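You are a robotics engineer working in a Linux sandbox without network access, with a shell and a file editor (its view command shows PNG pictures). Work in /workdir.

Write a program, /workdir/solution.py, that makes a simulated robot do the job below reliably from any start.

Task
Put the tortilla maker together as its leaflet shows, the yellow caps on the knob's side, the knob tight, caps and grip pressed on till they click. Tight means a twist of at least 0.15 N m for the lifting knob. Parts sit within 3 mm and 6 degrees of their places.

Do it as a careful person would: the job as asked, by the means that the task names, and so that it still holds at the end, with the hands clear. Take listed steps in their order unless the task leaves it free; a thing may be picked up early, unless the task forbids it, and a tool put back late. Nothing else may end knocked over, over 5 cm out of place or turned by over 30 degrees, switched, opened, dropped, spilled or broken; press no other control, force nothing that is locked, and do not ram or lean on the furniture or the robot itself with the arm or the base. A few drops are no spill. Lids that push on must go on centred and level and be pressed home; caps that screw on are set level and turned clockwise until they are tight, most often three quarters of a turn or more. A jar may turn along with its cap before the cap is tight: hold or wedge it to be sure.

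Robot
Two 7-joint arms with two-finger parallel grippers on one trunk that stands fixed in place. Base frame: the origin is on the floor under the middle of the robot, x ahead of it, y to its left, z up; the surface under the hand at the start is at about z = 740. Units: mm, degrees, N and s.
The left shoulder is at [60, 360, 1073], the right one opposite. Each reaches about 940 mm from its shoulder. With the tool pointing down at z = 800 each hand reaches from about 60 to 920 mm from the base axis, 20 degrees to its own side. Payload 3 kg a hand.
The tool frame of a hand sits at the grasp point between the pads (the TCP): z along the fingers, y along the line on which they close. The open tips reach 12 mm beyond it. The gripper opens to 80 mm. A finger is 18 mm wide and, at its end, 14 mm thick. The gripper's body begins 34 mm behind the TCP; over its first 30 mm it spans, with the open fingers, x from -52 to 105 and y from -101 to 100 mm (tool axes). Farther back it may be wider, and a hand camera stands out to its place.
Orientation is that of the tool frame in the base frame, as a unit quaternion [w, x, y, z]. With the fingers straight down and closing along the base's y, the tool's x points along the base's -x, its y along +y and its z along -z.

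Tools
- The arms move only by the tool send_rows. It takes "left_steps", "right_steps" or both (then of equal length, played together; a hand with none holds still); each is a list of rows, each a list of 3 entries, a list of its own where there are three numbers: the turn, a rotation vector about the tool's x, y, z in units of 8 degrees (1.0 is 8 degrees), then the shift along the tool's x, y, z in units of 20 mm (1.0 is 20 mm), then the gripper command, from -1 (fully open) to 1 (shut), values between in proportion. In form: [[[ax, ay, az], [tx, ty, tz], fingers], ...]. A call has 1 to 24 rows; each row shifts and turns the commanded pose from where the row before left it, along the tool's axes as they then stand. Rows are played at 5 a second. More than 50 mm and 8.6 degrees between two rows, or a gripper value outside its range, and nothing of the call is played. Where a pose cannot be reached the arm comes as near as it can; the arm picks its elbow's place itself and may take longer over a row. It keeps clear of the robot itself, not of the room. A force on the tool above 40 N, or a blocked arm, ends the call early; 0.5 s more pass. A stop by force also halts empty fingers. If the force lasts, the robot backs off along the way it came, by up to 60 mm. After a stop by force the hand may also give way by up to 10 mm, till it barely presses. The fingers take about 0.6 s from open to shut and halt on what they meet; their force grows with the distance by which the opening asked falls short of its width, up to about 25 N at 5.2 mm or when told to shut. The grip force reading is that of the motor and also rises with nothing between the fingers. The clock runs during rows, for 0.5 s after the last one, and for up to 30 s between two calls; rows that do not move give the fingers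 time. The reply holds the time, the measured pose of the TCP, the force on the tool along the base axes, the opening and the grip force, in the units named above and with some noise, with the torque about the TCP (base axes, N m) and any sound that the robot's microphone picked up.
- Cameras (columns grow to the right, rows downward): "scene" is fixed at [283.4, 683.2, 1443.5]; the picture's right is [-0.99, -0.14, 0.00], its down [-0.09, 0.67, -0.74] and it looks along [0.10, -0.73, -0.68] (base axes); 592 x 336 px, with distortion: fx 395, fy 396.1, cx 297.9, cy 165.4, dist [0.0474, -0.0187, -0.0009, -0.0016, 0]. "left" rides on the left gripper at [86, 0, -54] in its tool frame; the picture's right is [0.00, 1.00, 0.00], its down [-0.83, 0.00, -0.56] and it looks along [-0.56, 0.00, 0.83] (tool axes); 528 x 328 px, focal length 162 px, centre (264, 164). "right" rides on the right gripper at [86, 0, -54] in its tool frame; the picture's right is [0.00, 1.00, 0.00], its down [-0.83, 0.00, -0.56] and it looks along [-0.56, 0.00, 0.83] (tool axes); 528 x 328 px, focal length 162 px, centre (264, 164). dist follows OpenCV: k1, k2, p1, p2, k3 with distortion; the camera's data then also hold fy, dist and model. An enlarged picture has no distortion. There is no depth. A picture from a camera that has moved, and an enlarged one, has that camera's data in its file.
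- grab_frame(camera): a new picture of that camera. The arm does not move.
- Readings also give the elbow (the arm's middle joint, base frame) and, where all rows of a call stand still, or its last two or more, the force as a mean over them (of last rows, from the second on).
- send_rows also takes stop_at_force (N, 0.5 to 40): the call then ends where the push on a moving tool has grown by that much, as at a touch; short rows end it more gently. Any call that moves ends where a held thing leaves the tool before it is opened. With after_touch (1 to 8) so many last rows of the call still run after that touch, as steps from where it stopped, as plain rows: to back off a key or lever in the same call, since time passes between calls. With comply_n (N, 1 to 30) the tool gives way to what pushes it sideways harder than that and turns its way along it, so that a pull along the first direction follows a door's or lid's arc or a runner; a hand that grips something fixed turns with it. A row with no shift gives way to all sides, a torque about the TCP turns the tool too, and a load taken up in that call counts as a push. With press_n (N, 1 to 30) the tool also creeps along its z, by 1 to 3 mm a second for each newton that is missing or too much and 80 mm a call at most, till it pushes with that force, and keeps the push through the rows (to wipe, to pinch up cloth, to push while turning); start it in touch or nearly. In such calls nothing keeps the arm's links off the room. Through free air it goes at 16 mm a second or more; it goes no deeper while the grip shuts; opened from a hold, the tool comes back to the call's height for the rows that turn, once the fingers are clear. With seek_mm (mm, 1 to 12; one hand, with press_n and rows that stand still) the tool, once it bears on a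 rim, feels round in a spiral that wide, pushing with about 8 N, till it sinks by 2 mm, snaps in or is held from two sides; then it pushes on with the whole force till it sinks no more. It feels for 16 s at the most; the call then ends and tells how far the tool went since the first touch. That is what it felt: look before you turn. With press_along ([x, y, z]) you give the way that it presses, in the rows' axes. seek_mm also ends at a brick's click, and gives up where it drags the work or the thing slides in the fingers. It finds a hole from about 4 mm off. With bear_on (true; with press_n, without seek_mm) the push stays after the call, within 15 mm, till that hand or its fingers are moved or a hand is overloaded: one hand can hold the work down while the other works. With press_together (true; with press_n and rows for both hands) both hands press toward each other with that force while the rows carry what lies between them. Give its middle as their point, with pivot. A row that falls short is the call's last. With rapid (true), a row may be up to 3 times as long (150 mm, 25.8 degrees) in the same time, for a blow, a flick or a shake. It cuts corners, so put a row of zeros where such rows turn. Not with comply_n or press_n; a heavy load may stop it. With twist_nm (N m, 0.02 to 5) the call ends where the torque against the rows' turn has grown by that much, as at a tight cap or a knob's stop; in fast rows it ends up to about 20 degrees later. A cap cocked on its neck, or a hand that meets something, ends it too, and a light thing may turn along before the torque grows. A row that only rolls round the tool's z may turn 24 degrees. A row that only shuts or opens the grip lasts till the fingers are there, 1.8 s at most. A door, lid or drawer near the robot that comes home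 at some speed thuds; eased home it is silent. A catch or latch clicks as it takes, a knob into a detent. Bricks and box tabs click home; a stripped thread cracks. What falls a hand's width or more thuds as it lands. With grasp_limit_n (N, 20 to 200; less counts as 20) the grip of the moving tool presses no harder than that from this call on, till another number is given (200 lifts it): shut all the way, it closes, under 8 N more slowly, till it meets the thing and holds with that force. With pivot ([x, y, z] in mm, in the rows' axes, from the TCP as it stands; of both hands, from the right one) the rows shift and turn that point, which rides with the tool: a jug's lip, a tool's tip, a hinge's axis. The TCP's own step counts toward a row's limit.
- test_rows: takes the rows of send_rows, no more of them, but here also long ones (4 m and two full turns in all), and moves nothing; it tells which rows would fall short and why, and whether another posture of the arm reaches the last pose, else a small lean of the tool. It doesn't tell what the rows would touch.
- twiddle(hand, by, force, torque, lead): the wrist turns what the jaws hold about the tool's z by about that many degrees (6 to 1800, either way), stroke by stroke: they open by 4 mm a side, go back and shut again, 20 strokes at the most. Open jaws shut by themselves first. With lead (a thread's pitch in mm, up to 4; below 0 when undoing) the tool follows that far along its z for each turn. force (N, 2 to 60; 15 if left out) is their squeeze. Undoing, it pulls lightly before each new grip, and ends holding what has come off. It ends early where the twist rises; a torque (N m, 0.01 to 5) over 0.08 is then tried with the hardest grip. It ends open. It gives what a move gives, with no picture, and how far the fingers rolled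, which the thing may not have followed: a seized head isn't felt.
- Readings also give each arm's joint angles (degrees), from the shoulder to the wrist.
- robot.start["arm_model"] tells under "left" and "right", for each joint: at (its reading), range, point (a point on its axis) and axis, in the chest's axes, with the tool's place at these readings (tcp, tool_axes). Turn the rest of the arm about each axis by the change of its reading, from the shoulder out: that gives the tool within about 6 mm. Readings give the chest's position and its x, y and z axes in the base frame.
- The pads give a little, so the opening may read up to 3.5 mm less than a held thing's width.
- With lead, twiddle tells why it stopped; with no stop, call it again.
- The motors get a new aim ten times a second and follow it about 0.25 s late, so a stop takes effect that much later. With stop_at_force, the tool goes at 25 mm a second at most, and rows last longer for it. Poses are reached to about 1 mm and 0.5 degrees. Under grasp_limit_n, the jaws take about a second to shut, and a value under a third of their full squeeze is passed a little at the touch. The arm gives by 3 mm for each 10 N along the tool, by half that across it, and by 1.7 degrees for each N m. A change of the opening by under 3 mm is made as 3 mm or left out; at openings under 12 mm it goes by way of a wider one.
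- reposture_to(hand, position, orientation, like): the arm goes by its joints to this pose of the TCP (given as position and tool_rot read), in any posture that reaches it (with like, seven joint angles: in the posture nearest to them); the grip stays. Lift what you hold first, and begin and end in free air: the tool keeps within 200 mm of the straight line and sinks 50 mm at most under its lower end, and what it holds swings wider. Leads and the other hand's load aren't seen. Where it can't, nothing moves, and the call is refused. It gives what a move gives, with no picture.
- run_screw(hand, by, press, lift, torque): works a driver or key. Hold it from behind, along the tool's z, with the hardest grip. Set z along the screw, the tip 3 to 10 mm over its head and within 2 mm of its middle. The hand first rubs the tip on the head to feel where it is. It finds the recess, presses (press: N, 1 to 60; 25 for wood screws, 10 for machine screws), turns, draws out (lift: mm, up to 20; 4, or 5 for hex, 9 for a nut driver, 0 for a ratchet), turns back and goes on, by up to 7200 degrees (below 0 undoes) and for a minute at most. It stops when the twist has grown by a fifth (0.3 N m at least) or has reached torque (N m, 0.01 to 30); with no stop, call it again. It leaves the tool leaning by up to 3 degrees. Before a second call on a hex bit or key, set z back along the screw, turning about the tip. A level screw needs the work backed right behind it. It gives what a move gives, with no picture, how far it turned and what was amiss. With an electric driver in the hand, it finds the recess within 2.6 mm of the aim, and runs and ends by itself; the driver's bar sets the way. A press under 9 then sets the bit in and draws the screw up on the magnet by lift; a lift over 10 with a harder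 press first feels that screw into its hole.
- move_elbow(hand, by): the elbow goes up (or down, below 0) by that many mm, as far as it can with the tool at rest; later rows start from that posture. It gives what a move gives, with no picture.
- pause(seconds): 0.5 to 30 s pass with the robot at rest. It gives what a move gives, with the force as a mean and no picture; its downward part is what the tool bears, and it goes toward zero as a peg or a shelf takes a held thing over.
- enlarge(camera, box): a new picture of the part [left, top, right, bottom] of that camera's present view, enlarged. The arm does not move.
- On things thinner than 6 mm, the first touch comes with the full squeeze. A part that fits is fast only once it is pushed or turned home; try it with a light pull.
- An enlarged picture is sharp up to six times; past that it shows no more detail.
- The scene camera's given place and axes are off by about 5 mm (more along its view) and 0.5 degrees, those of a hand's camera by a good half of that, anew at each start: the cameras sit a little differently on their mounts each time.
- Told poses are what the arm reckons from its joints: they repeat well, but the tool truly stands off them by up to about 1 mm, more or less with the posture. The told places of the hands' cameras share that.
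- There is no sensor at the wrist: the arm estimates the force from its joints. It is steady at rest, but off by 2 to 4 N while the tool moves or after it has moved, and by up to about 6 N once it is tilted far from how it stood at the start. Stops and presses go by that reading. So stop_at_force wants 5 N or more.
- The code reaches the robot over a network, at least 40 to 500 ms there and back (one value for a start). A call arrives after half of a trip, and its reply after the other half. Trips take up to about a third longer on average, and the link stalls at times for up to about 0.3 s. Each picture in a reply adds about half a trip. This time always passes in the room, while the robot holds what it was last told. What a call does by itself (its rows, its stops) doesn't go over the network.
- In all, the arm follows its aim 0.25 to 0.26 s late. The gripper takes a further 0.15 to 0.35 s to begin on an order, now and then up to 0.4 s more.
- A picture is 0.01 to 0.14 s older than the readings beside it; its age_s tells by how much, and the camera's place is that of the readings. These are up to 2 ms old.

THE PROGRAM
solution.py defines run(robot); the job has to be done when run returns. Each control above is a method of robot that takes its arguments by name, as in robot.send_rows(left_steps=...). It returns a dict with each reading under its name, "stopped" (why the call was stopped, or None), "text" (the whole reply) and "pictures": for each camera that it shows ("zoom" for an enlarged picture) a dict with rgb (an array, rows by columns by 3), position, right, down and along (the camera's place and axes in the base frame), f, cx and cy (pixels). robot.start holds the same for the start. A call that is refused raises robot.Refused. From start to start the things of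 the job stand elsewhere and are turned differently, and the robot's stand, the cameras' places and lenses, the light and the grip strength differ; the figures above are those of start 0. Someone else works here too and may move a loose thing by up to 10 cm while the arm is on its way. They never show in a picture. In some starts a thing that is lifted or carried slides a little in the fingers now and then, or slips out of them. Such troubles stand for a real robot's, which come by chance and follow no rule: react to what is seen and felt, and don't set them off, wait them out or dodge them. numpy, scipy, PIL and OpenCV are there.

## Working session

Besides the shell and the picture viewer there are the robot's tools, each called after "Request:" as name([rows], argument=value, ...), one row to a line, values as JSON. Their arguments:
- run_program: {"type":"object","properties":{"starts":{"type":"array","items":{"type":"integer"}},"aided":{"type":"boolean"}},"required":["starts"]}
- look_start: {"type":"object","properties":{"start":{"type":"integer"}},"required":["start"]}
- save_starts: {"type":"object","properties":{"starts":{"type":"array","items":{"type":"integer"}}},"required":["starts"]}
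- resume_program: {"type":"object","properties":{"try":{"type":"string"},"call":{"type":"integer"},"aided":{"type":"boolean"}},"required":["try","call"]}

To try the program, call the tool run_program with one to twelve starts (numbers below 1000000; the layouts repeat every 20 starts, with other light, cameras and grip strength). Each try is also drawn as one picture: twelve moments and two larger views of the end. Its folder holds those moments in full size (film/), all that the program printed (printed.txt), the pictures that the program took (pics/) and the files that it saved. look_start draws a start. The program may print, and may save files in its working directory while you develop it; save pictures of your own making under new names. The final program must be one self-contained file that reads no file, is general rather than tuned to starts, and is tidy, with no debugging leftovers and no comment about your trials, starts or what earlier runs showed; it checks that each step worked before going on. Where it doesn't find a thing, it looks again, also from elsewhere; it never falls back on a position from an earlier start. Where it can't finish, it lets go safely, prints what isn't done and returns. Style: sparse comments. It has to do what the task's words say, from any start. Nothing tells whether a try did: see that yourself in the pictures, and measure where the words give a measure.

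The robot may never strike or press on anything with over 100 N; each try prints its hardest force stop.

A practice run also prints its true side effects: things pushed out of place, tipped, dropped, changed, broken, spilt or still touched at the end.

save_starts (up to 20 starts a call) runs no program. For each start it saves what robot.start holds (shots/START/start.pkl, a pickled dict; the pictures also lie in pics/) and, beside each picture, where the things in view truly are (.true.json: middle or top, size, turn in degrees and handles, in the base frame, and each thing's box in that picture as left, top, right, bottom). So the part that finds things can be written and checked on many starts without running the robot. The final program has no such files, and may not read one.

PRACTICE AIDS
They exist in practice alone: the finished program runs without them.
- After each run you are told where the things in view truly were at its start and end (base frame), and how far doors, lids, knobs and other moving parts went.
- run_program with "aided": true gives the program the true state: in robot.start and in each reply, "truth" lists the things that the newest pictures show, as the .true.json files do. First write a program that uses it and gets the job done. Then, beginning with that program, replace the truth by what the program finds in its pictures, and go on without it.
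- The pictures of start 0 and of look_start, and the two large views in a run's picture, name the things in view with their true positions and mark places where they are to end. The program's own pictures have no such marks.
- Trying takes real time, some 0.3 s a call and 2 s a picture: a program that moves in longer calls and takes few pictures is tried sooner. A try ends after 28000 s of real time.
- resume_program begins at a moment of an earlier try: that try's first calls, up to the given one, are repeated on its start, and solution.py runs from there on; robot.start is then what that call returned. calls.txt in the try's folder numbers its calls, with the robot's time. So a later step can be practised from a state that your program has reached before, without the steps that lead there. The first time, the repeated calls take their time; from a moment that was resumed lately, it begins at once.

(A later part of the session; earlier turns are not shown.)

```bash
cd /workdir && ls runs | tail -12 && ls runs/066_start200 && tail -30 runs/066_start200/printed.txt && cat build.sh && wc -l src/*
```

```text
064_start268
064_start269
065_start265
066_start200
066_start202
066_start206
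066_start207
066_start211
066_start214
066_start217
066_start218
plan
calls.txt
cp_0.pkl
cp_1.pkl
cp_10.pkl
cp_11.pkl
cp_12.pkl
cp_13.pkl
cp_14.pkl
cp_15.pkl
cp_16.pkl
cp_17.pkl
cp_18.pkl
cp_2.pkl
cp_3.pkl
cp_4.pkl
cp_5.pkl
cp_6.pkl
cp_7.pkl
cp_8.pkl
cp_9.pkl
cp_f1062.pkl
cp_f1202.pkl
cp_f1261.pkl
cp_f1395.pkl
cp_f336.pkl
cp_f408.pkl
cp_f550.pkl
cp_f890.pkl
film
film.png
fit_0104_001_liner.jpg
fit_0110_002_liner.jpg
fit_0116_003_liner.jpg
fit_0116_004_base.jpg
fit_0120_005_liner.jpg
fit_0120_006_base.jpg
fit_0133_007_base.jpg
fit_0133_008_liner.jpg
fit_0138_009_short.jpg
fit_0138_010_short.jpg
fit_0144_011_short.jpg
fit_0144_012_short.jpg
fit_0150_013_short.jpg
fit_0150_014_short.jpg
fit_0150_015_base.jpg
fit_0155_016_short.jpg
fit_0155_017_short.jpg
fit_0155_018_base.jpg
fit_0163_019_base.jpg
fit_0163_020_short.jpg
fit_0168_021_short.jpg
fit_0168_022_short.jpg
fit_0174_023_short.jpg
fit_0174_024_short.jpg
fit_0180_025_short.jpg
fit_0180_026_short.jpg
fit_0180_027_base.jpg
fit_0185_028_short.jpg
fit_0185_029_short.jpg
fit_0185_030_base.jpg
fit_0194_031_base.jpg
fit_0194_032_short.jpg
fit_0200_033_tall .jpg
fit_0200_034_tall .jpg
fit_0206_035_tall .jpg
fit_0206_036_tall .jpg
fit_0214_037_tall .jpg
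fit_0214_038_tall .jpg
fit_0214_039_base.jpg
fit_0219_040_tall .jpg
fit_0219_041_tall .jpg
fit_0219_042_base.jpg
fit_0227_043_base.jpg
fit_0227_044_tall .jpg
fit_0232_045_tall .jpg
fit_0232_046_tall .jpg
fit_0238_047_tall .jpg
fit_0238_048_tall .jpg
fit_0245_049_tall .jpg
fit_0245_050_tall .jpg
fit_0245_051_base.jpg
fit_0250_052_tall .jpg
fit_0250_053_tall .jpg
fit_0250_054_base.jpg
fit_0258_055_base.jpg
fit_0258_056_tall .jpg
fit_0264_057_plate.jpg
fit_0270_058_plate.jpg
fit_0278_059_plate.jpg
fit_0278_060_base.jpg
fit_0283_061_plate.jpg
fit_0283_062_base.jpg
fit_0292_063_plate.jpg
fit_0300_064_base.jpg
fit_0300_065_plate.jpg
fit_0304_066_base.jpg
fit_0304_067_plate.jpg
fit_0304_068_plate.jpg
fit_0304_069_plate.jpg
fit_0304_070_plate.jpg
fit_0304_071_plate.jpg
fit_0320_072_base.jpg
fit_0320_073_plate.jpg
fit_0320_074_plate.jpg
fit_0320_075_plate.jpg
fit_0320_076_plate.jpg
fit_0320_077_plate.jpg
fit_0325_078_pin.jpg
fit_0331_079_pin.jpg
fit_0395_080_base.jpg
fit_0395_081_plate.jpg
fit_0395_082_plate.jpg
fit_0395_083_plate.jpg
fit_0395_084_plate.jpg
fit_0395_085_plate.jpg
fit_0401_086_pin.jpg
fit_0407_087_pin.jpg
fit_0467_088_base.jpg
fit_0467_089_plate.jpg
fit_0467_090_plate.jpg
fit_0467_091_plate.jpg
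fit_0467_092_plate.jpg
fit_0467_093_plate.jpg
fit_0473_094_pin.jpg
fit_0479_095_pin.jpg
fit_0485_096_pin.jpg
fit_0485_097_base.jpg
fit_0485_098_short.jpg
fit_0490_099_pin.jpg
fit_0490_100_base.jpg
fit_0490_101_short.jpg
fit_0493_102_base.jpg
fit_0495_103_base.jpg
fit_0497_104_base.jpg
fit_0499_105_base.jpg
fit_0501_106_base.jpg
fit_0502_107_pin.jpg
fit_0504_108_base.jpg
fit_0506_109_base.jpg
fit_0508_110_base.jpg
fit_0510_111_base.jpg
fit_0512_112_base.jpg
fit_0514_113_base.jpg
fit_0516_114_base.jpg
fit_0518_115_base.jpg
fit_0520_116_base.jpg
fit_0522_117_base.jpg
fit_0524_118_base.jpg
fit_0530_119_base.jpg
fit_0530_120_pin.jpg
fit_0537_121_knob.jpg
fit_0543_122_knob.jpg
fit_0543_123_knob.jpg
fit_0610_124_knob.jpg
fit_0616_125_knob.jpg
fit_0617_126_knob.jpg
fit_0617_127_knob.jpg
fit_0617_128_knob.jpg
fit_0617_129_knob.jpg
fit_0623_130_knob.jpg
fit_0623_131_knob.jpg
fit_0623_132_base.jpg
fit_0623_133_plate.jpg
fit_0628_134_knob.jpg
fit_0628_135_knob.jpg
fit_0628_136_base.jpg
fit_0628_137_plate.jpg
fit_0760_138_plate.jpg
fit_0763_139_base.jpg
fit_0763_140_knob.jpg
fit_0767_141_base.jpg
fit_0767_142_plate.jpg
fit_0767_143_plate.jpg
fit_0767_144_plate.jpg
fit_0767_145_plate.jpg
fit_0767_146_plate.jpg
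fit_0767_147_plate.jpg
fit_0767_148_plate.jpg
fit_0767_149_plate.jpg
fit_0767_150_plate.jpg
fit_0783_151_base.jpg
fit_0783_152_plate.jpg
fit_0783_153_plate.jpg
fit_0783_154_plate.jpg
fit_0783_155_plate.jpg
fit_0783_156_plate.jpg
fit_0783_157_plate.jpg
fit_0783_158_plate.jpg
fit_0783_159_plate.jpg
fit_0783_160_plate.jpg
fit_0789_161_lever.jpg
fit_0795_162_lever.jpg
fit_0801_163_lever.jpg
fit_0801_164_base.jpg
fit_0806_165_lever.jpg
fit_0806_166_base.jpg
fit_0815_167_base.jpg
fit_0815_168_lever.jpg
fit_0819_169_base.jpg
fit_0819_170_lever.jpg
fit_0819_171_lever.jpg
fit_0819_172_lever.jpg
fit_0819_173_lever.jpg
fit_0819_174_lever.jpg
fit_0835_175_base.jpg
fit_0835_176_lever.jpg
fit_0835_177_lever.jpg
fit_0835_178_lever.jpg
fit_0835_179_lever.jpg
fit_0835_180_lever.jpg
fit_0851_181_base.jpg
fit_0851_182_lever.jpg
fit_0851_183_lever.jpg
fit_0851_184_lever.jpg
fit_0851_185_lever.jpg
fit_0851_186_lever.jpg
fit_0857_187_pin.jpg
fit_0863_188_pin.jpg
fit_0869_189_pin.jpg
fit_0880_190_pin.jpg
fit_0886_191_pin.jpg
fit_0949_192_base.jpg
fit_0949_193_lever.jpg
fit_0949_194_lever.jpg
fit_0949_195_lever.jpg
fit_0949_196_lever.jpg
fit_0949_197_lever.jpg
fit_0955_198_pin.jpg
fit_0961_199_pin.jpg
fit_0967_200_pin.jpg
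fit_0967_201_base.jpg
fit_0967_202_tall .jpg
fit_0972_203_pin.jpg
fit_0972_204_base.jpg
fit_0972_205_tall .jpg
fit_0975_206_base.jpg
fit_0977_207_base.jpg
fit_0979_208_base.jpg
fit_0981_209_base.jpg
fit_0983_210_base.jpg
fit_0985_211_base.jpg
fit_0987_212_base.jpg
fit_0989_213_base.jpg
fit_0991_214_base.jpg
fit_0993_215_base.jpg
fit_0995_216_base.jpg
fit_0997_217_base.jpg
fit_0999_218_base.jpg
fit_1001_219_base.jpg
fit_1003_220_base.jpg
fit_1005_221_base.jpg
fit_1007_222_base.jpg
fit_1009_223_base.jpg
fit_1011_224_base.jpg
fit_1013_225_base.jpg
fit_1015_226_base.jpg
fit_1017_227_base.jpg
fit_1023_228_base.jpg
fit_1023_229_pin.jpg
fit_1029_230_cap.jpg
fit_1029_231_cap.jpg
fit_1035_232_cap.jpg
fit_1035_233_cap.jpg
fit_1040_234_cap.jpg
fit_1040_235_cap.jpg
fit_1051_236_cap.jpg
fit_1051_237_cap.jpg
fit_1057_238_cap.jpg
fit_1057_239_cap.jpg
fit_1122_240_cap.jpg
fit_1122_241_cap.jpg
fit_1128_242_cap.jpg
fit_1128_243_cap.jpg
fit_1141_244_cap.jpg
fit_1141_245_cap.jpg
fit_1141_246_base.jpg
fit_1141_247_short.jpg
fit_1146_248_cap.jpg
fit_1146_249_cap.jpg
fit_1146_250_base.jpg
fit_1146_251_short.jpg
fit_1162_252_base.jpg
fit_1169_253_cap.jpg
fit_1169_254_cap.jpg
fit_1175_255_cap.jpg
fit_1175_256_cap.jpg
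fit_1180_257_cap.jpg
fit_1180_258_cap.jpg
fit_1190_259_cap.jpg
fit_1190_260_cap.jpg
fit_1196_261_cap.jpg
fit_1196_262_cap.jpg
fit_1320_263_cap.jpg
fit_1320_264_cap.jpg
fit_1326_265_cap.jpg
fit_1326_266_cap.jpg
fit_1331_267_cap.jpg
fit_1331_268_cap.jpg
fit_1342_269_cap.jpg
fit_1342_270_cap.jpg
fit_1348_271_cap.jpg
fit_1348_272_cap.jpg
fit_1360_273_cap.jpg
fit_1360_274_cap.jpg
fit_1360_275_base.jpg
fit_1360_276_tall .jpg
fit_1365_277_cap.jpg
fit_1365_278_cap.jpg
fit_1365_279_base.jpg
fit_1365_280_tall .jpg
fit_1381_281_base.jpg
fit_1387_282_grip.jpg
fit_1387_283_grip.jpg
fit_1393_284_grip.jpg
fit_1455_285_grip.jpg
fit_1455_286_grip.jpg
fit_1461_287_grip.jpg
fit_1471_288_grip.jpg
fit_1471_289_base.jpg
fit_1471_290_lever.jpg
fit_1476_291_grip.jpg
fit_1476_292_base.jpg
fit_1476_293_lever.jpg
fit_1492_294_base.jpg
fit_1496_295_base.jpg
fit_1496_296_lever.jpg
fit_1496_297_lever.jpg
fit_1496_298_lever.jpg
fit_1496_299_lever.jpg
fit_1496_300_lever.jpg
fit_1496_301_lever.jpg
fit_1496_302_lever.jpg
fit_1496_303_lever.jpg
fit_1496_304_lever.jpg
fit_1513_305_base.jpg
fit_1513_306_lever.jpg
fit_1513_307_lever.jpg
fit_1513_308_lever.jpg
fit_1513_309_lever.jpg
fit_1513_310_lever.jpg
fit_1513_311_lever.jpg
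fit_1513_312_lever.jpg
fit_1513_313_lever.jpg
fit_1513_314_lever.jpg
log.txt
pics
printed.txt
raw.txt
solution.py
truth_1117.pkl
truth_1257.pkl
truth_1314.pkl
truth_1450.pkl
truth_391.pkl
truth_463.pkl
truth_605.pkl
truth_945.pkl
truth_99.pkl
views_1117.pkl
views_1257.pkl
views_1314.pkl
views_1450.pkl
views_391.pkl
views_463.pkl
views_605.pkl
views_945.pkl
views_99.pkl
plate's pin: the pin slipped out of the fingers.
second cap: the left arm did not arrive (None).
grip: the grip slipped out of the fingers.
#!/bin/bash
cd /workdir
if [ "$1" = final ]; then cat src/*.py | grep -v '# DEV$' | sed -e :a -e '/^\n*$/{$d;N;ba' -e '}' > solution.py
else cat src/*.py dev/devtools.py "$@" > solution.py; fi
python3 -m py_compile solution.py && rm -rf __pycache__ && wc -l solution.py
    97 src/a_geom.py
   135 src/b_shape.py
   153 src/c_parts.py
   188 src/d_vision.py
   279 src/e_find.py
    85 src/e_kin.py
   334 src/f_arm.py
   204 src/g_look.py
   172 src/h_plan.py
   286 src/i_skill.py
   486 src/j_steps.py
  2419 total
```

```bash
cd /workdir && cat src/c_parts.py
```

```text
# ---------------------------------------------------------------- the parts
# The base's frame: x toward the notch and the knob, y toward the short posts, z up from the table.

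def cross_hole(shape, half, y, z):
    for s in (-1, 1):
        shape.circle((s * half, y, z), s * X, 4.5, hole=True, weight=1.5)
    return shape


def base_shape():
    shape = Shape(3).cage((-85, -125, 0), (85, 125, 24), skip=(Z, -Z)).block((-85, -125, 0), (85, 125, 20))
    for s in (-1, 1):
        shape.block((-85, s * 71, 0), (85, s * 125, 24)).block((71, s * 16, 0), (85, s * 71, 24))
        shape.line((-85, s * 125, 24), (85, s * 125, 24), Z, s * Y).line((85, s * 16, 24), (85, s * 125, 24), Z, X)
        for t in (-1, 1):
            shape.recess(s * 26 - 7.2, t * 103 - 11.2, s * 26 + 7.2, t * 103 + 11.2, 24, weight=2)
    shape.block((-85, -71, 0), (-71, 71, 24)).line((-85, -125, 24), (-85, 125, 24), Z, -X)
    pocket = [(85, 16), (71, 16), (71, 71), (-71, 71), (-71, -71), (71, -71), (71, -16), (85, -16)]
    for a, b in zip(pocket, pocket[1:]):
        shape.line((*a, 24), (*b, 24), Z, Z, dark=1, weight=0.4)
    return shape.line((85, -16, 20), (85, 16, 20), Z, X, weight=0.4)


def notch_shape():
    """What tells the base's two long sides apart: the notch's walls, and the unbroken rim across from them."""
    shape = Shape(2).line((-71, -13, 22.5), (-71, 13, 22.5), Z, Z)
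    return shape.line((73, 16, 22.5), (83, 16, 22.5), Z, Z).line((73, -16, 22.5), (83, -16, 22.5), Z, Z)


def liner_shape():
    return (Shape(3).sheet((-69.3, -69.3, 0), (69.3, 69.3, 3.8), (X, Y, -X, -Y)).sheet((69.3, -14.8, 0), (98, 14.8, 3.8), (Y, -Y))
            .box((91, -14.5, 3.8), (98, 14.5, 21.7), 0.6, skip=(-Z,)))


def post_shape(height):
    shape = Shape(2).box((-10, -15, 16), (10, 15, height), 0.8).box((-7, -11, 0), (7, 11, 16), 0.3, skip=(Z,))
    return cross_hole(shape, 10, 0, height - 17)


def plate_shape():
    shape = Shape(3).box((-80, -87, 0), (80, 86, 20), 0.8, skip=(-Z,)).box((-14.8, -81, 20), (14.8, 118, 45), 0.8)
    return cross_hole(shape, 14.8, 103, 33).rod((55, -51, 20), Z, 11, 2.5, (False, True))


def lever_shape():
    shape = Shape(3).box((-15, -118, 0), (15, 125, 22), 0.8).rod((0, 125, 11), Y, 24, 7, (False, True))
    return cross_hole(shape, 15, -103, 11)


def pin_shape(shaft_weight=1.0):
    shape = Shape(1.5).rod((1, 0, 0), X, 17, 9).rod((18, 0, 0), X, 72.3, 4, (False, True), shaft_weight)
    return shape.rod((90.3, 0, 0), X, 11, 2.8, (False, True))


def holder_shape():
    shape = Shape(4).box((-95, -22, 0), (95, 22, 21), skip=(-Z,))
    for x in (-72, -24, 24, 72):
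        shape.recess(x - 8, -12, x + 8, 12, 21)
    return shape


def rest_shape():
    shape = Shape(4).box((-100, -60, 0), (100, 60, 6), skip=(-Z,))
    rails = [(-15, 15, 39, 14, 14)] + [r for y in (-43, -3) for r in ((48, 56, y, 9.5, 10.5), (-62, -20, y, 4.5, 15))]
    for (x0, x1, y, inner, top), s in itertools.product(rails, (-1, 1)):
        shape.block((x0, y + s * inner, 6), (x1, y + s * (inner + 3), top))
    for kind, T in ON_REST:
        shape.join(SHAPES[kind], T, solid=False)
    return shape


def leaflet_shape():
    """The leaning board, with y along its foot and z up its face."""
    return Shape(6).cage((0, -210, 0), (0.1, 210, 297), skip=(X,)).block((0, -210, 0), (14, 210, 297), 20)


@functools.cache
def hand_shape(opening):
    shape = Shape()
    finger = ((9, 0, 14.4, -5, 11.3), (10, 7, 22, -18, -5), (10.5, 12, 27, -34, -18))
    for s, (half, inner, outer, z0, z1) in itertools.product((-1, 1), finger):
        shape.block((-half, s * (opening / 2 + inner), z0), (half, s * (opening / 2 + outer), z1), 4)
    for lo, hi in (((-20, -101, -60), (20, 101, -34)), ((-30, -103, -140), (30, 103, -60)),
                   ((-52, -19, -87), (-20, 19, -47)), ((68, -16, -87), (107, 16, -47)), ((30, -8, -100), (68, 8, -66))):
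        shape.block(lo, hi)
    return shape


def pad_shape(opening):
    """The borders of the dark finger pads, as the hand's own camera sees them."""
    shape, g = Shape(0.8), opening / 2
    for s in (-1, 1):
        for a, b in (((8.79, 9.36, -4), (8.79, 9.36, 9)), ((8.8, 8.1, 10.55), (8.8, 1.8, 10.55)),
                     ((-8.8, 1.5, -4.56), (-8.8, 7.8, -4.56)), ((-7, 7.975, -5), (7, 7.975, -5))):
            shape.line((a[0], s * (g + a[1]), a[2]), (b[0], s * (g + b[1]), b[2]), X, X, dark=-s)
    return shape


SHAPES = {
    "base": base_shape(), "liner": liner_shape(), "short post": post_shape(66), "tall post": post_shape(90),
    "plate": plate_shape(), "lever": lever_shape(), "pin": pin_shape(), "holder": holder_shape(), "leaflet": leaflet_shape(),
    "cap": Shape(1.2).rod((0, 0, 0), X, 17.4, 8.95).circle((0, 0, 0), -X, 3.85, hole=True, weight=0.5),
    "grip": Shape(2).rod((0, 0, 0), X, 54, 13).circle((0, 0, 0), -X, 8.1, hole=True).circle((60, 0, 0), X, 8.7),
    "knob": Shape(1.5).rod((0, 0, 0), Z, 10, 9.9, (True, False)).rod((0, 0, 14), Z, 10, 14).circle((0, 0, 28), Z, 9, weight=0.3),
}
ON_REST = [("grip", shift(-30, 39, 19))] + [(kind, shift(x, y, 15)) for kind, x in (("pin", -90), ("cap", 43)) for y in (-43, -3)]
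SHAPES["rest"] = rest_shape()
CLOSE_UP = {"pin": pin_shape(0.3)}  # from close by, the glint on the shaft outshines its edges
ROUND = {"pin": X, "cap": X, "grip": X, "knob": Z}


def twins(kind):
    """The turns after which a part looks as before."""
    if kind == "lever":
        return [np.eye(4), shift(0, 0, 22) @ turn(Y, 180)]
    return [np.eye(4), turn(Z, 180)] if kind in ("short post", "tall post", "holder") else [np.eye(4)]


class Thing:
    def __init__(self, kind, pose, shape=None):
        self.kind = kind
        self.pose = pose
        self.shape = shape or SHAPES[kind]
        self.seated = False

    @property
    def middle(self):
        return apply(self.pose, self.shape.middle)

    @property
    def points(self):
        return apply(self.pose, self.shape.skin)

    @property
    def pieces(self):
        return [apply(self.pose, points) for points in self.shape.pieces]

    @property
    def solids(self):
        return self.shape.placed(self.pose)

    def is_within(self, reach, point):
        local = (point - self.pose[:3, 3]) @ self.pose[:3, :3]
        return max(*(self.shape.lo - local), *(local - self.shape.hi)) < reach

    def clearance(self, points, radii=0.0, cap=40.0):
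        local = apply(inv(self.pose), points)
        radii = np.broadcast_to(radii, len(local))
        outside = functools.reduce(np.maximum, np.maximum(self.shape.lo - local, local - self.shape.hi).T)
        near = outside - radii < cap
        return float((clearances(local[near], self.shape.solids) - radii[near]).min(initial=cap)) if near.any() else cap
```

```bash
cd /workdir && ls runs/066_start200/film runs/066_start200/pics | head -40; tail -60 runs/066_start200/log.txt | cut -c1-220
```

```text
runs/066_start200/film:
00_0s.png
01_46s.png
02_109s.png
03_205s.png
04_341s.png
05_521s.png
06_807s.png
07_1000s.png
08_1233s.png
09_1520s.png
10_1980s.png
11_2401s.png

runs/066_start200/pics:
000_left.json
000_left.png
000_right.json
000_right.png
000_scene.json
000_scene.png
002_zoom.json
002_zoom.png
003_zoom.json
003_zoom.png
004_zoom.json
004_zoom.png
007_zoom.json
007_zoom.png
008_zoom.json
008_zoom.png
010_zoom.json
010_zoom.png
011_zoom.json
011_zoom.png
012_zoom.json
012_zoom.png
015_zoom.json
015_zoom.png
016_zoom.json
[1381 2189s r3433] take grip right [ 361.79 -283.01  758.5 ] 8.91 [-180.    0.    0.]
[1387 2215s r3450] inspect grip [(0.92, 136), (0.74, 143)] [-0.96 -0.58  0.  ] 0.32
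[1389 2220s r3452] advance [  0.   0. -25.] moved [ -0.3   0.2 -25.1] left -0.10 [-0.8  1.4  0. ] False
[1390 2222s r3454] closed 25.10 26.5 [-0.9  1.6  0.2]
[1395 2231s r3470]   > reposture_to stopped (right hand): the held thing left the tool;  is now the measured one
[1395 2231s r3470] FAILED Failed('the grip slipped out of the fingers') 
  Traceback (most recent call last):
    File "solution.py", line 2395, in persist
      step(world, *arguments)
      ~~~~^^^^^^^^^^^^^^^^^^^
    File "solution.py", line 2323, in fit_grip
      push_fit(world, "grip", shift(0, 125, 80) @ turn(Z, 90), (lever, (0, 149, 11), (0, 149, 80)), lever, (0, -118, 11))
      ~~~~~~~~^^^^^^^^^^^^^^^^^^^^^^^^^^^^^^^^^^^^^^^^^^^^^^^^^^^^^^^^^^^^^^^^^^^^^^^^^^^^^^^^^^^^^^^^^^^^^^^^^^^^^^^^^^^
    File "solution.py", line 2283, in push_fit
      grasp, seat = fetch(world, Task(kind, [seat @ roll for roll in ROLLS], (depth + 20) * out, extra=backing))
                    ~~~~~^^^^^^^^^^^^^^^^^^^^^^^^^^^^^^^^^^^^^^^^^^^^^^^^^^^^^^^^^^^^^^^^^^^^^^^^^^^^^^^^^^^^^^^
    File "solution.py", line 1920, in fetch
      grasp.arm.travel(world.base.pose @ shift(task.entry) @ seat @ inv(grasp.arm.hold))
      ~~~~~~~~~~~~~~~~^^^^^^^^^^^^^^^^^^^^^^^^^^^^^^^^^^^^^^^^^^^^^^^^^^^^^^^^^^^^^^^^^^
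    File "solution.py", line 1192, in travel
      self.swing(last, stops[-1])
      ~~~~~~~~~~^^^^^^^^^^^^^^^^^
    File "solution.py", line 2531, in swing
      m=now+(q-now)*f; _swing(self,self.chain.forward(m)[0],m)
                       ~~~~~~^^^^^^^^^^^^^^^^^^^^^^^^^^^^^^^^^
    File "solution.py", line 1199, in swing
      stopped = self.world.call("reposture_to", hand=self.side, position=T[:3, 3].tolist(),
                ~~~~~~~~~~~~~~~^^^^^^^^^^^^^^^^^^^^^^^^^^^^^^^^^^^^^^^^^^^^^^^^^^^^^^^^^^^^
    File "solution.py", line 967, in call
      raise Failed(f"the {thing.kind} slipped out of the fingers")
  <run_path>.Failed: the grip slipped out of the fingers
  
[1395 2231s r3470] CHECKPOINT f1395
[1450 2293s r3522] follow_base 0.64 0.71 0.02
[1450 2293s r3525] found ['grip'] grip [ 611.86 -127.12  753.  ] 0.84
[1450 2293s r3528] take grip right [ 611.86 -127.12  752.5 ] 8.97 [  -0. -150.   -0.]
[1455 2306s r3537] inspect grip [(0.98, 98), (0.98, 86)] [-0.44 -0.54  0.  ] 1.56
[1457 2310s r3539] advance [-11.78  -4.18 -21.65] moved [-11.9  -5.  -21.2] left 0.20 [-1.2  2.3  1.6] False
[1458 2312s r3541] closed 24.90 26.5 [-1.   2.5  1.8]
[1467 2330s r3567] advance [13.  0. -0.] moved [13.7 -0.7 -0.1] left -0.70 [-2.1 -1.7 -0.3] False
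[1471 2331s r3576] anchor [1.02 1.35 0.  ]
[1471 2331s r3576] align grip daim [-8.52 -0.5  -1.13] 0.38 hold [38.62  0.14 28.07] base [453.97 -64.65 739.07] [ -0.    -0.   -90.02]
[1476 2335s r3590] anchor [0.64 1.92 0.  ]
[1476 2335s r3591] align grip daim [-0.05  0.04  0.03] 0.11 hold [38.55  0.14 28.12] base [453.94 -64.75 739.07] [ -0.    -0.   -90.08]
[1479 2344s r3618] advance [-24.5   -0.01   0.  ] moved [-23.9  -0.7   0.3] left 0.60 [ 3.4  1.7 -3. ] False
[1479 2344s r3618] squeeze [3.4 2.8] 0.00 [ 3.4  1.7 -3. ]
[1480 2345s r3623] squeeze [7.3 6.5] 0.50 [ 7.3  1.9 -3.1]
[1481 2346s r3629] squeeze [10.1 10.9] 0.70 [10.1  2.3 -2.9]
[1482 2347s r3633] squeeze [13.7 13.3] 0.79 [13.7  1.8 -3.2]
[1483 2349s r3638]   > send_rows heard: snap
[1483 2349s r3638] squeeze [15.8 16.9] 1.70 [15.8  2.4 -3.7]
[1492 2363s r3665] CHECKPOINT 17
[1496 2370s r3674] true_up lever 0.95 [1.19 1.94 0.  ] [2.38 1.93 0.  ]
[1496 2370s r3674] take lever right [472.14 -66.46 819.07] 3.07 [-127.28  127.28    0.  ]
[1500 2379s r3679] advance [  0.  -0. -25.] moved [  0.6   0.1 -24.7] left 0.30 [-3.   2.4  1.2] False
[1501 2381s r3681] closed 29.90 27.8 [-3.6  2.4  2.2]
[1513 2394s r3711] true_up lever 0.91 [-0.74  0.42  0.  ] [0.91 0.42 0.  ]
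[1513 2394s r3711] CHECKPOINT 18
```

```bash
cd /workdir && cat src/g_look.py src/h_plan.py
```

```text
# ---------------------------------------------------------------- looking

TILES = [(x, y, x + 0.5, y + 0.5) for x in (0, 0.5) for y in (0, 0.4)]
FLAT = (3, 3, 0, 0, 0, 3)  # the freedom of a thing that slides on a level surface
RAISED = (6, 22, 44, 64)  # the heights at which a part may lie on other things
STUBBY = ("short post", "tall post", "cap", "knob")
WANTED = [["leaflet"], ["base"], ["liner"], ["plate"], ["lever"], ["holder"], ["rest"],
          ["tall post", "short post"] * 2, ["grip"], ["knob"], ["cap"] * 2, ["pin"] * 2]


def scan(arm, sway):
    """Pictures of this arm's half of the table."""
    views = []
    for far, y in ((False, 370), (False, 110), (True, 110), (True, 370)):
        x = np.clip(table_area(views)[0, 0] + 330, 540, 700) if far else 400
        arm.travel(pinch((x - sway, (y - sway) * SIDE[arm.side], TABLE + 320), 0, 12))
        arm.rest()
        views += [arm.look(box=box) for box in TILES]
        if arm.tint is None and len(views) > len(TILES):
            arm.tint = table_tint(views)
            for view in views:
                view.tint = arm.tint
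    arm.park()
    return views


def where_let_go(world, views, kind):
    """The results of searching around the place where a part was last in the fingers."""
    pose = world.last_held[kind]
    if SHAPES[kind].is_large:
        return (search_below(views, kind, world.around(), pose @ stance) for stance in STANCES.get(kind, [UPRIGHT]))
    area = np.clip(apply(pose, SHAPES[kind].middle)[:2], world.area[0] + 130, world.area[1] - 130) + [[-130], [130]]
    return (search(views, kind, world.around(), area, levels) for levels in ((0,), RAISED))


def identify(world, views, groups, levels=(0,)):
    """Adds the things that are missing from the world, where the views show them."""
    for group in groups:
        while missing := [k for k in dict.fromkeys(group) if len(world.all(k)) < group.count(k)]:
            thing, score = max((search(views, k, world.around(), world.area, levels) for k in missing), key=lambda r: r[1])
            further = (found for k in missing if k in world.last_held for found in where_let_go(world, views, k))
            while score < 0.75 and (found := next(further, None)):
                thing, score = max((thing, score), found, key=lambda r: r[1])
            log("found", missing, thing and thing.kind, thing and thing.middle, score)  # DEV
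            if score < 0.42:
                break
            world.things.append(thing)
            if (level := grounded(thing)) is not None:
                thing.pose = level
            if thing.kind == "leaflet":
                world.area[1, 0] = min(1020, thing.pose[0, 3] + 90)
            if thing.kind == "rest":
                world.things += [Thing(kind, thing.pose @ T) for kind, T in ON_REST if not world.all(kind)]


def above(arm, point, height):
    """Poses that put the camera straight above a point."""
    return [pinch(point + height * Z, yaw, 20) @ shift(-arm.mount[:3, 3]) for yaw in range(0, 360, 30)]


def sight_in(arm, views):
    """Corrects the camera's aim, and these views of it, by looking at the base from all round."""
    base, around = arm.world.base, []
    poses = [T for T in above(arm, base.middle - 40 * X, 290)[::2] if arm.effort(T, arm.opening) < 9]
    for T in sorted(poses, key=lambda T: arm.chain.solve(T)[0][6]):
        arm.travel(T)
        arm.rest()
        around.append(arm.look(base.points))
    arm.park()
    arm.fit_mount(around + sharpest(views, base, 4), base)
    for view in views + around:
        view.pose = view.hand.pose @ arm.mount
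    return around


def find_base(world, scans):
    views = sum(scans.values(), [])
    world.area = table_area(views) + [(8, 8), (0, 0)]
    world.things = [Thing("wall", shift(0, world.area[0, 1], 0), Shape().block((-400, -300, 0), (1500, -33, 2000), 2000))]
    identify(world, views, WANTED[:2])
    if not world.all("base"):
        raise Failed("the base is nowhere to be seen")
    views = [view for arm, own_views in scans.items() for view in sight_in(arm, own_views)]
    follow_base(world, views)
    sides = [support(views, notch_shape(), world.base.pose @ turn(Z, a), tolerance=1.5) for a in (0, 180)]
    log("notch", sides)  # DEV
    if abs(sides[0] - sides[1]) < 0.2:
        raise Failed("the base's notch is nowhere to be seen")
    world.base.pose = world.base.pose @ turn(Z, 180 * np.argmax(sides))


def survey(world, afresh=False):
    """Looks over the whole table and brings what is known of it up to date."""
    for arm in world.arms.values():
        arm.park()
    sway = next(world.sways)
    scans = {arm: scan(arm, sway) for arm in world.arms.values()}
    views = sum(scans.values(), [])
    world.things = [t for t in world.things if t.kind != "clutter"]
    if afresh:
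        find_base(world, scans)
    dump_views(world, views)  # DEV
    forget_moved(world, views)
    follow_base(world, views)
    identify(world, views, WANTED)
    identify(world, views, WANTED, RAISED)
    world.things += clutter(views, world.around(), world.area)


def is_there(views, thing, known):
    """False where the views show other colours in the thing's place."""
    points = thing.points[::3]
    points = points + 0.3 * (points.mean(0) - points) if thing.kind != "pin" else apply(thing.pose, np.outer(span(5, 1) + 9, X))
    screens, seen = screens_for(thing, known), []
    for view in views:
        uv = view.project(points)
        shown = view.inside(uv) & ~hidden(points, view.pose[:3, 3], view.screens, 4) & ~hidden(points, view.pose[:3, 3], screens)
        if shown.any():
            seen += view.mask(COLOUR[thing.kind])[tuple(uv[shown].round().astype(int).T[::-1])].tolist()
    return len(seen) < len(points) / 2 or np.mean(seen) > 0.6


def forget_moved(world, views, centre=None):
    parts = [t for t in world.around() if t.kind in GRASPS and not t.seated]
    gone = [t for t in parts if (centre is None or np.linalg.norm(t.middle - centre) < 260) and not is_there(views, t, world.around())]
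    world.things = [t for t in world.things if t not in gone]
    log("gone", [t.kind for t in gone]) if gone else None  # DEV
    return gone


def joined(things):
    """One shape for things that move together, in the frame of the first."""
    whole = Shape()
    for thing in things:
        whole.join(thing.shape, inv(things[0].pose) @ thing.pose)
    return Thing(things[0].kind, things[0].pose, whole)


def follow_base(world, views):
    """Finds the base again, with all that is fitted to it, wherever it has been shifted."""
    whole = joined(world.assembly)
    views, sigma = sharpest(views, whole, 8), (8, 8, 0, 0, 0, 8)
    T, score = fit(views, whole.shape, whole.pose, sigma, (6, 3, 1.5))
    if score < 0.6:
        moves = moves_about(shift(whole.middle), span(112, 8), span(112, 8), 0, 0, 0, span(44, 4))
        for move in moves[np.argsort(-sweep(views, whole.shape, whole.pose, moves, 4))[:8]]:
            T, score = max((T, score), fit(views, whole.shape, move @ whole.pose, sigma, (8, 5, 3, 1.5)), key=lambda r: r[1])
    log("follow_base", score, distance(T, whole.pose), angle(T, whole.pose))  # DEV
    if score < 0.35:
        raise Failed("the base is nowhere to be seen")
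    world.carry(T @ inv(whole.pose))


def peer(arm, point, *others):
    """Brings the camera straight above a point, if it can without the fingers hiding the others."""
    hiding = lambda T: sum(max(0, -T[:2, 0] @ unit((other - point)[:2]) - 0.5) for other in others)
    arm.travel(min(above(arm, point, 130), key=lambda T: arm.effort(T, arm.opening) + angle(T, arm.aim) / 90 + 6 * hiding(T)))
    arm.rest()


def near(point, reach):
    return point + reach * np.vstack([np.eye(3), -np.eye(3)])


def refit(world, views, thing, sigma, axes=None, start=None, known=None):
    """The thing's pose in close views, and how well they bear it out."""
    screens, reaches = screens_for(thing, known or world.things), (3, 1.5, 0.8, 0.5)
    shape, start = CLOSE_UP.get(thing.kind, thing.shape), thing.pose if start is None else start
    T, score = fit(views, shape, start, sigma, reaches, screens, axes)
    if score < 0.7:
        wider = fit(views, shape, start, 2 * np.array(sigma), (9, 6, 4) + reaches, screens, axes)
        T, score = max((T, score), wider, key=lambda r: r[1])
    show(world, views, thing, T, score, screens)  # DEV
    return T, score


def hides_tip(arm, hold):
    """Whether the hand hides the tip of a pin from its own camera."""
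    return hidden(apply(hold, [(101, 0, 0)]), arm.mount[:3, 3], hand_shape(18).solids[:7])[0]


def see_held(arm, views=None):
    """Measures how the part sits in the fingers. Its tilt is only taken up where it has clearly changed."""
    world, thing, freedom = arm.world, arm.held, (3, 1, 3, 1, 5, 1)
    views = views or [arm.look(apply(arm.pose @ arm.hold, thing.shape.skin))]
    tool = views[-1].hand.pose
    thing.pose = tool @ arm.hold
    T, score = refit(world, views, thing, freedom, tool)
    if score < 0.7:
        wide = views + [arm.look(np.vstack([near(point, 25) for point in thing.points[::9]]))]
        moves = moves_about(tool, span(14, 2), 0, span(14, 2), 0, span(60, 3), 0)
        best = moves[np.argsort(-sweep(wide, thing.shape, thing.pose, moves, 1))[:3]]
        others = [refit(world, wide, thing, freedom, tool, move @ thing.pose) for move in best]
        T, score = max([(T, score)] + others, key=lambda r: r[1] + 0.04 * (r[0] is T))
    if score < 0.45:
        raise Failed(f"the {thing.kind} does not sit in the fingers as it should")
    if thing.kind in STUBBY and angle(T, thing.pose) < 3:
        T = refit(world, views, thing, (3, 1, 3, 0, 0, 0), tool, shift(T[:3, 3] - thing.pose[:3, 3]) @ thing.pose)[0]
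    if thing.kind == "pin" and hides_tip(arm, arm.hold):
        log("blind", score, refit(world, views, thing, (1, 1, 3, 0, 0, 1), tool)[1], angle(T, thing.pose))  # DEV
        T = max((T, score - 0.08), refit(world, views, thing, (1, 1, 3, 0, 0, 1), tool), key=lambda r: r[1])[0]
    thing.pose, arm.hold = T, inv(tool) @ T


# ---------------------------------------------------------------- choosing grasps

# Where each part is pinched: the points, best first, the yaws of the hand with the part's width there, and the pitches.
POST_SIDES = {0: 30, 90: 20, 180: 30, 270: 20}
GRASPS = {
    "liner": ([(94.5, 0, 15)], {90: 7, 270: 7}, span(45, 15)),
    "short post": ([(0, 0, z) for z in (54, 40, 27, 60)], POST_SIDES, span(90, 15)),
    "tall post": ([(0, 0, z) for z in (78, 56, 34, 84)], POST_SIDES, span(90, 15)),
    "plate": ([(0, 3, 33), (0, -12, 33)], {90: 29.6, 270: 29.6}, span(30, 10)),
    "lever": ([(0, 5, 12), (0, -30, 12), (0, 40, 12)], {90: 30, 270: 30}, span(40, 10)),
    "pin": ([(7, 0, 0), (5, 0, 0), (40, 0, 0), (72, 0, 0)], {0: 18}, (*span(20, 10), -38, 38, -56, 56)),
    "cap": ([(12.5, 0, 0.6), (14, 0, 0.6), (5, 0, 0)], {180: 16.5}, span(60, 10)),
    "grip": ([(32, 0, 0), (44, 0, 0), (14, 0, 0)], {0: 26, 180: 26}, span(60, 15)),
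    "knob": ([(0, 0, 20), (0, 0, 16)], {0: 28}, span(150, 15)),
}
# Further yaws, which only do for moving a part to a better place.
MAKESHIFTS = {"liner": {0: 29.4, 180: 29.4}, "pin": {180: 18}, "cap": {0: 16.5, 90: 17, 270: 17}, "knob": {180: 28}}
SLACK = 8  # how much wider than a part the fingers open around it


@dataclasses.dataclass
class Grasp:
    arm: Arm
    tool: np.ndarray  # in the part's frame
    width: float
    cost: float
    makeshift: bool = False
    start: np.ndarray = None  # the part's pose when it is taken
    goal: np.ndarray = None


@dataclasses.dataclass
class Task:
    """Where a part is to go, in the frame of the base."""
    kind: str
    seats: list
    entry: np.ndarray  # from the seat to where the part is clear of it
    joint: tuple = None  # the point of the part that the camera should see
    extra: object = None  # a further cost of a grasp at its goal
    filter: object = None  # whether a grasp will do at its goal


def same_poses(thing):
    """The poses that the part can equally be said to have."""
    if thing.kind not in ROUND:
        return [max((thing.pose @ twin for twin in twins(thing.kind)), key=lambda T: round(T[2, 2], 1))]
    axis = ROUND[thing.kind]
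    level = min((thing.pose @ turn(axis, a) for a in span(90, 0.5)), key=lambda T: abs(T[2, 1]))
    return [level @ turn(axis, a) for a in range(0, 360, 30)]


def all_grasps(world, kind):
    points, widths, pitches = GRASPS[kind]
    sides = {**widths, **MAKESHIFTS.get(kind, {})}
    for arm, (k, point), yaw, pitch, way in itertools.product(world.arms.values(), enumerate(points), sides, pitches, (3, 5.5, 8)):
        endwise, by_shaft = kind == "cap" and yaw % 180, kind == "pin" and k > 1
        if not endwise or k == pitch == 0:
            tool = backed(pinch(SHAPES[kind].middle if endwise else point, yaw, pitch), way)
            cost = min((pitch / 30) ** 2, 5) + (way - 3) / 2.5 + 1.5 * k
            yield Grasp(arm, tool, 8 if by_shaft else sides[yaw], cost, by_shaft or yaw not in widths)


def strain(grasp, pose, ignore=()):
    """The effort of holding a part that is at this pose, and of getting to and from it."""
    T = pose @ grasp.tool
    if T[2, 2] > -0.45 or abs(T[2, 1]) > 0.55:
        return np.inf
    cost = grasp.arm.effort(T, grasp.width + SLACK, ignore)
    if np.isfinite(cost):
        cost += 0.3 * grasp.arm.effort(raised(backed(T, 25), 25), grasp.width + SLACK, ignore)
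        cost += min(grasp.arm.chain.solve(grasp.arm.lifted(raised(T, 50), 60), passes=1)[1], 10)
    return cost + (lean(T[:3, 2], -Z) / 40) ** 2


def picks(world, thing, ignore=()):
    """The ways to take a part where it lies, the easiest first. Those like one that has failed count as harder."""
    options = []
    for grasp, start in itertools.product(all_grasps(world, thing.kind), same_poses(thing)):
        cost = grasp.cost + strain(grasp, start, ignore)
        if np.isfinite(cost):
            cost += 3 * world.repeats(grasp.arm, start @ grasp.tool)
            options.append(dataclasses.replace(grasp, cost=cost, start=start))
    return sorted(options, key=lambda g: g.cost)


def easiest(world, thing, extra=lambda grasp, pose: 0):
    """The best grasp on a part that is not lifted; a hand that is near it is preferred."""
    grasps = [g for g in picks(world, thing) if not g.makeshift]
    if grasp := cheapest(grasps, [thing.pose], lambda g, pose: distance(g.arm.aim, pose) / 100 + extra(g, g.start)):
        return grasp
    raise Failed(f"no way to take hold of the {thing.kind}")


def placing_cost(world, task, thing, grasp, goal):
    T, entry = goal @ grasp.tool, shift(world.base.pose[:3, :3] @ task.entry)
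    if grasp.makeshift or lean(T[:3, 2], -Z) > 47 or task.filter and not task.filter(grasp, goal):
        return np.inf
    cost = strain(grasp, goal, [thing])
    if np.isinf(cost) or np.isinf(strain(grasp, entry @ goal, [thing])):
        return np.inf
    if task.joint is not None:
        screens = [s for t in world.assembly for s in t.solids]
        cost += 4 * hidden(apply(goal, [task.joint]), (T @ grasp.arm.mount)[:3, 3], screens)[0]
    return cost + 8 * (lean(T[:3, 2], -Z) > 33) + (task.extra(grasp, goal) if task.extra else 0)


def cheapest(grasps, goals, price, limit=np.inf):
    best = None
    for grasp, goal in itertools.product(grasps, goals):
        if grasp.cost >= limit:
            break
        cost = grasp.cost + price(grasp, goal)
        if cost < limit:
            best, limit = dataclasses.replace(grasp, cost=cost, goal=goal), cost
    return best


def plan_placing(world, task, thing, grasps):
    return cheapest(grasps, [world.base.pose @ seat for seat in task.seats], functools.partial(placing_cost, world, task, thing))


def free_spots(world, thing):
    """Places on the bare table, the roomiest and most central first."""
    (x0, y0), (x1, _) = world.area
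    spots = np.array([(x, y, TABLE + 2) for x in np.arange(x0 + 50, x1 - 150, 25) for y in np.arange(y0 + 100, 350, 25)])
    room = np.minimum(clearances(spots, [s for t in world.around([thing]) for s in t.solids]), spots[:, 0] - x0)
    radius = thing.shape.size / 2
    worth = np.minimum(room - radius, 60) - 0.15 * np.linalg.norm(spots[:, :2] - (480, 0), axis=1)
    chosen = []
    for k in np.argsort(-worth):
        if room[k] > 12 + min(radius, 60) and all(np.linalg.norm(spots[k] - spot) > 90 for spot in chosen):
            chosen.append(spots[k])
    return [spot - 2 * Z for spot in chosen[:10]]


def leeway(world, thing, pose):
    """How far the part at this pose would be from the other things and from the table's edges."""
    points = apply(raised(pose, 3), thing.shape.skin)
    return min([t.clearance(points) for t in world.around([thing])] + [(points[:, :2] - world.area[0]).min()])


def landings(thing):
    """The stances in which a part can be set down, each with the tilt from which it then has to settle."""
    stances = range(3 if "post" in thing.kind else 1)
    if thing.kind not in ROUND or max(T[2, 2] for T in same_poses(thing)) > 0.95:
        return [(probes(thing.kind, stance)[0], 0) for stance in stances]
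    tilts = [(0, 0), (15, 15), (-15, 15)] + ([(105, 40), (-105, 40)] if thing.kind == "knob" else [(30, 30), (-30, 30)])
    return [(on_floor(thing.shape, turn(Y, pitch)), tilt) for pitch, tilt in tilts]


def plan_stopover(world, task, thing, grasps, limit=np.inf):
    """A way to set the part down so that it can then be taken to its seat, or at least be stood up."""
    every, stances = list(all_grasps(world, thing.kind)), landings(thing)
    onward = sorted((p for g in every if task and g.cost < 3 and (p := plan_placing(world, task, thing, [g]))), key=lambda g: g.cost)
    righting = [dataclasses.replace(g, cost=40) for g in every[2::3] if lean(g.tool[:3, 2], -Z) > 38
                and lean(g.tool[:3, 2], -Z) < 63 and apply(stances[0][0] @ g.tool, hand_shape(30).skin)[:, 2].min() > 0]
    best, price = None, lambda g, pose: strain(g, pose, [thing])
    for spot in free_spots(world, thing) if onward or not task else ():
        for (stance, tilt), yaw in itertools.product(stances, range(0, 360, 30)):
            pose = shift(spot) @ turn(Z, yaw) @ stance
            if thing.shape.is_large and leeway(world, thing, pose) < 25:
                continue
            second = cheapest(onward + righting, [pose], price, limit) if task else None
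            later = tilt / 4 + (second.cost if second else 80 * bool(task))
            if first := cheapest(grasps, [pose], price, limit - later):
                limit = first.cost + later
                best = dataclasses.replace(first, cost=limit)
        if best and limit < 25:
            break
    return best
```

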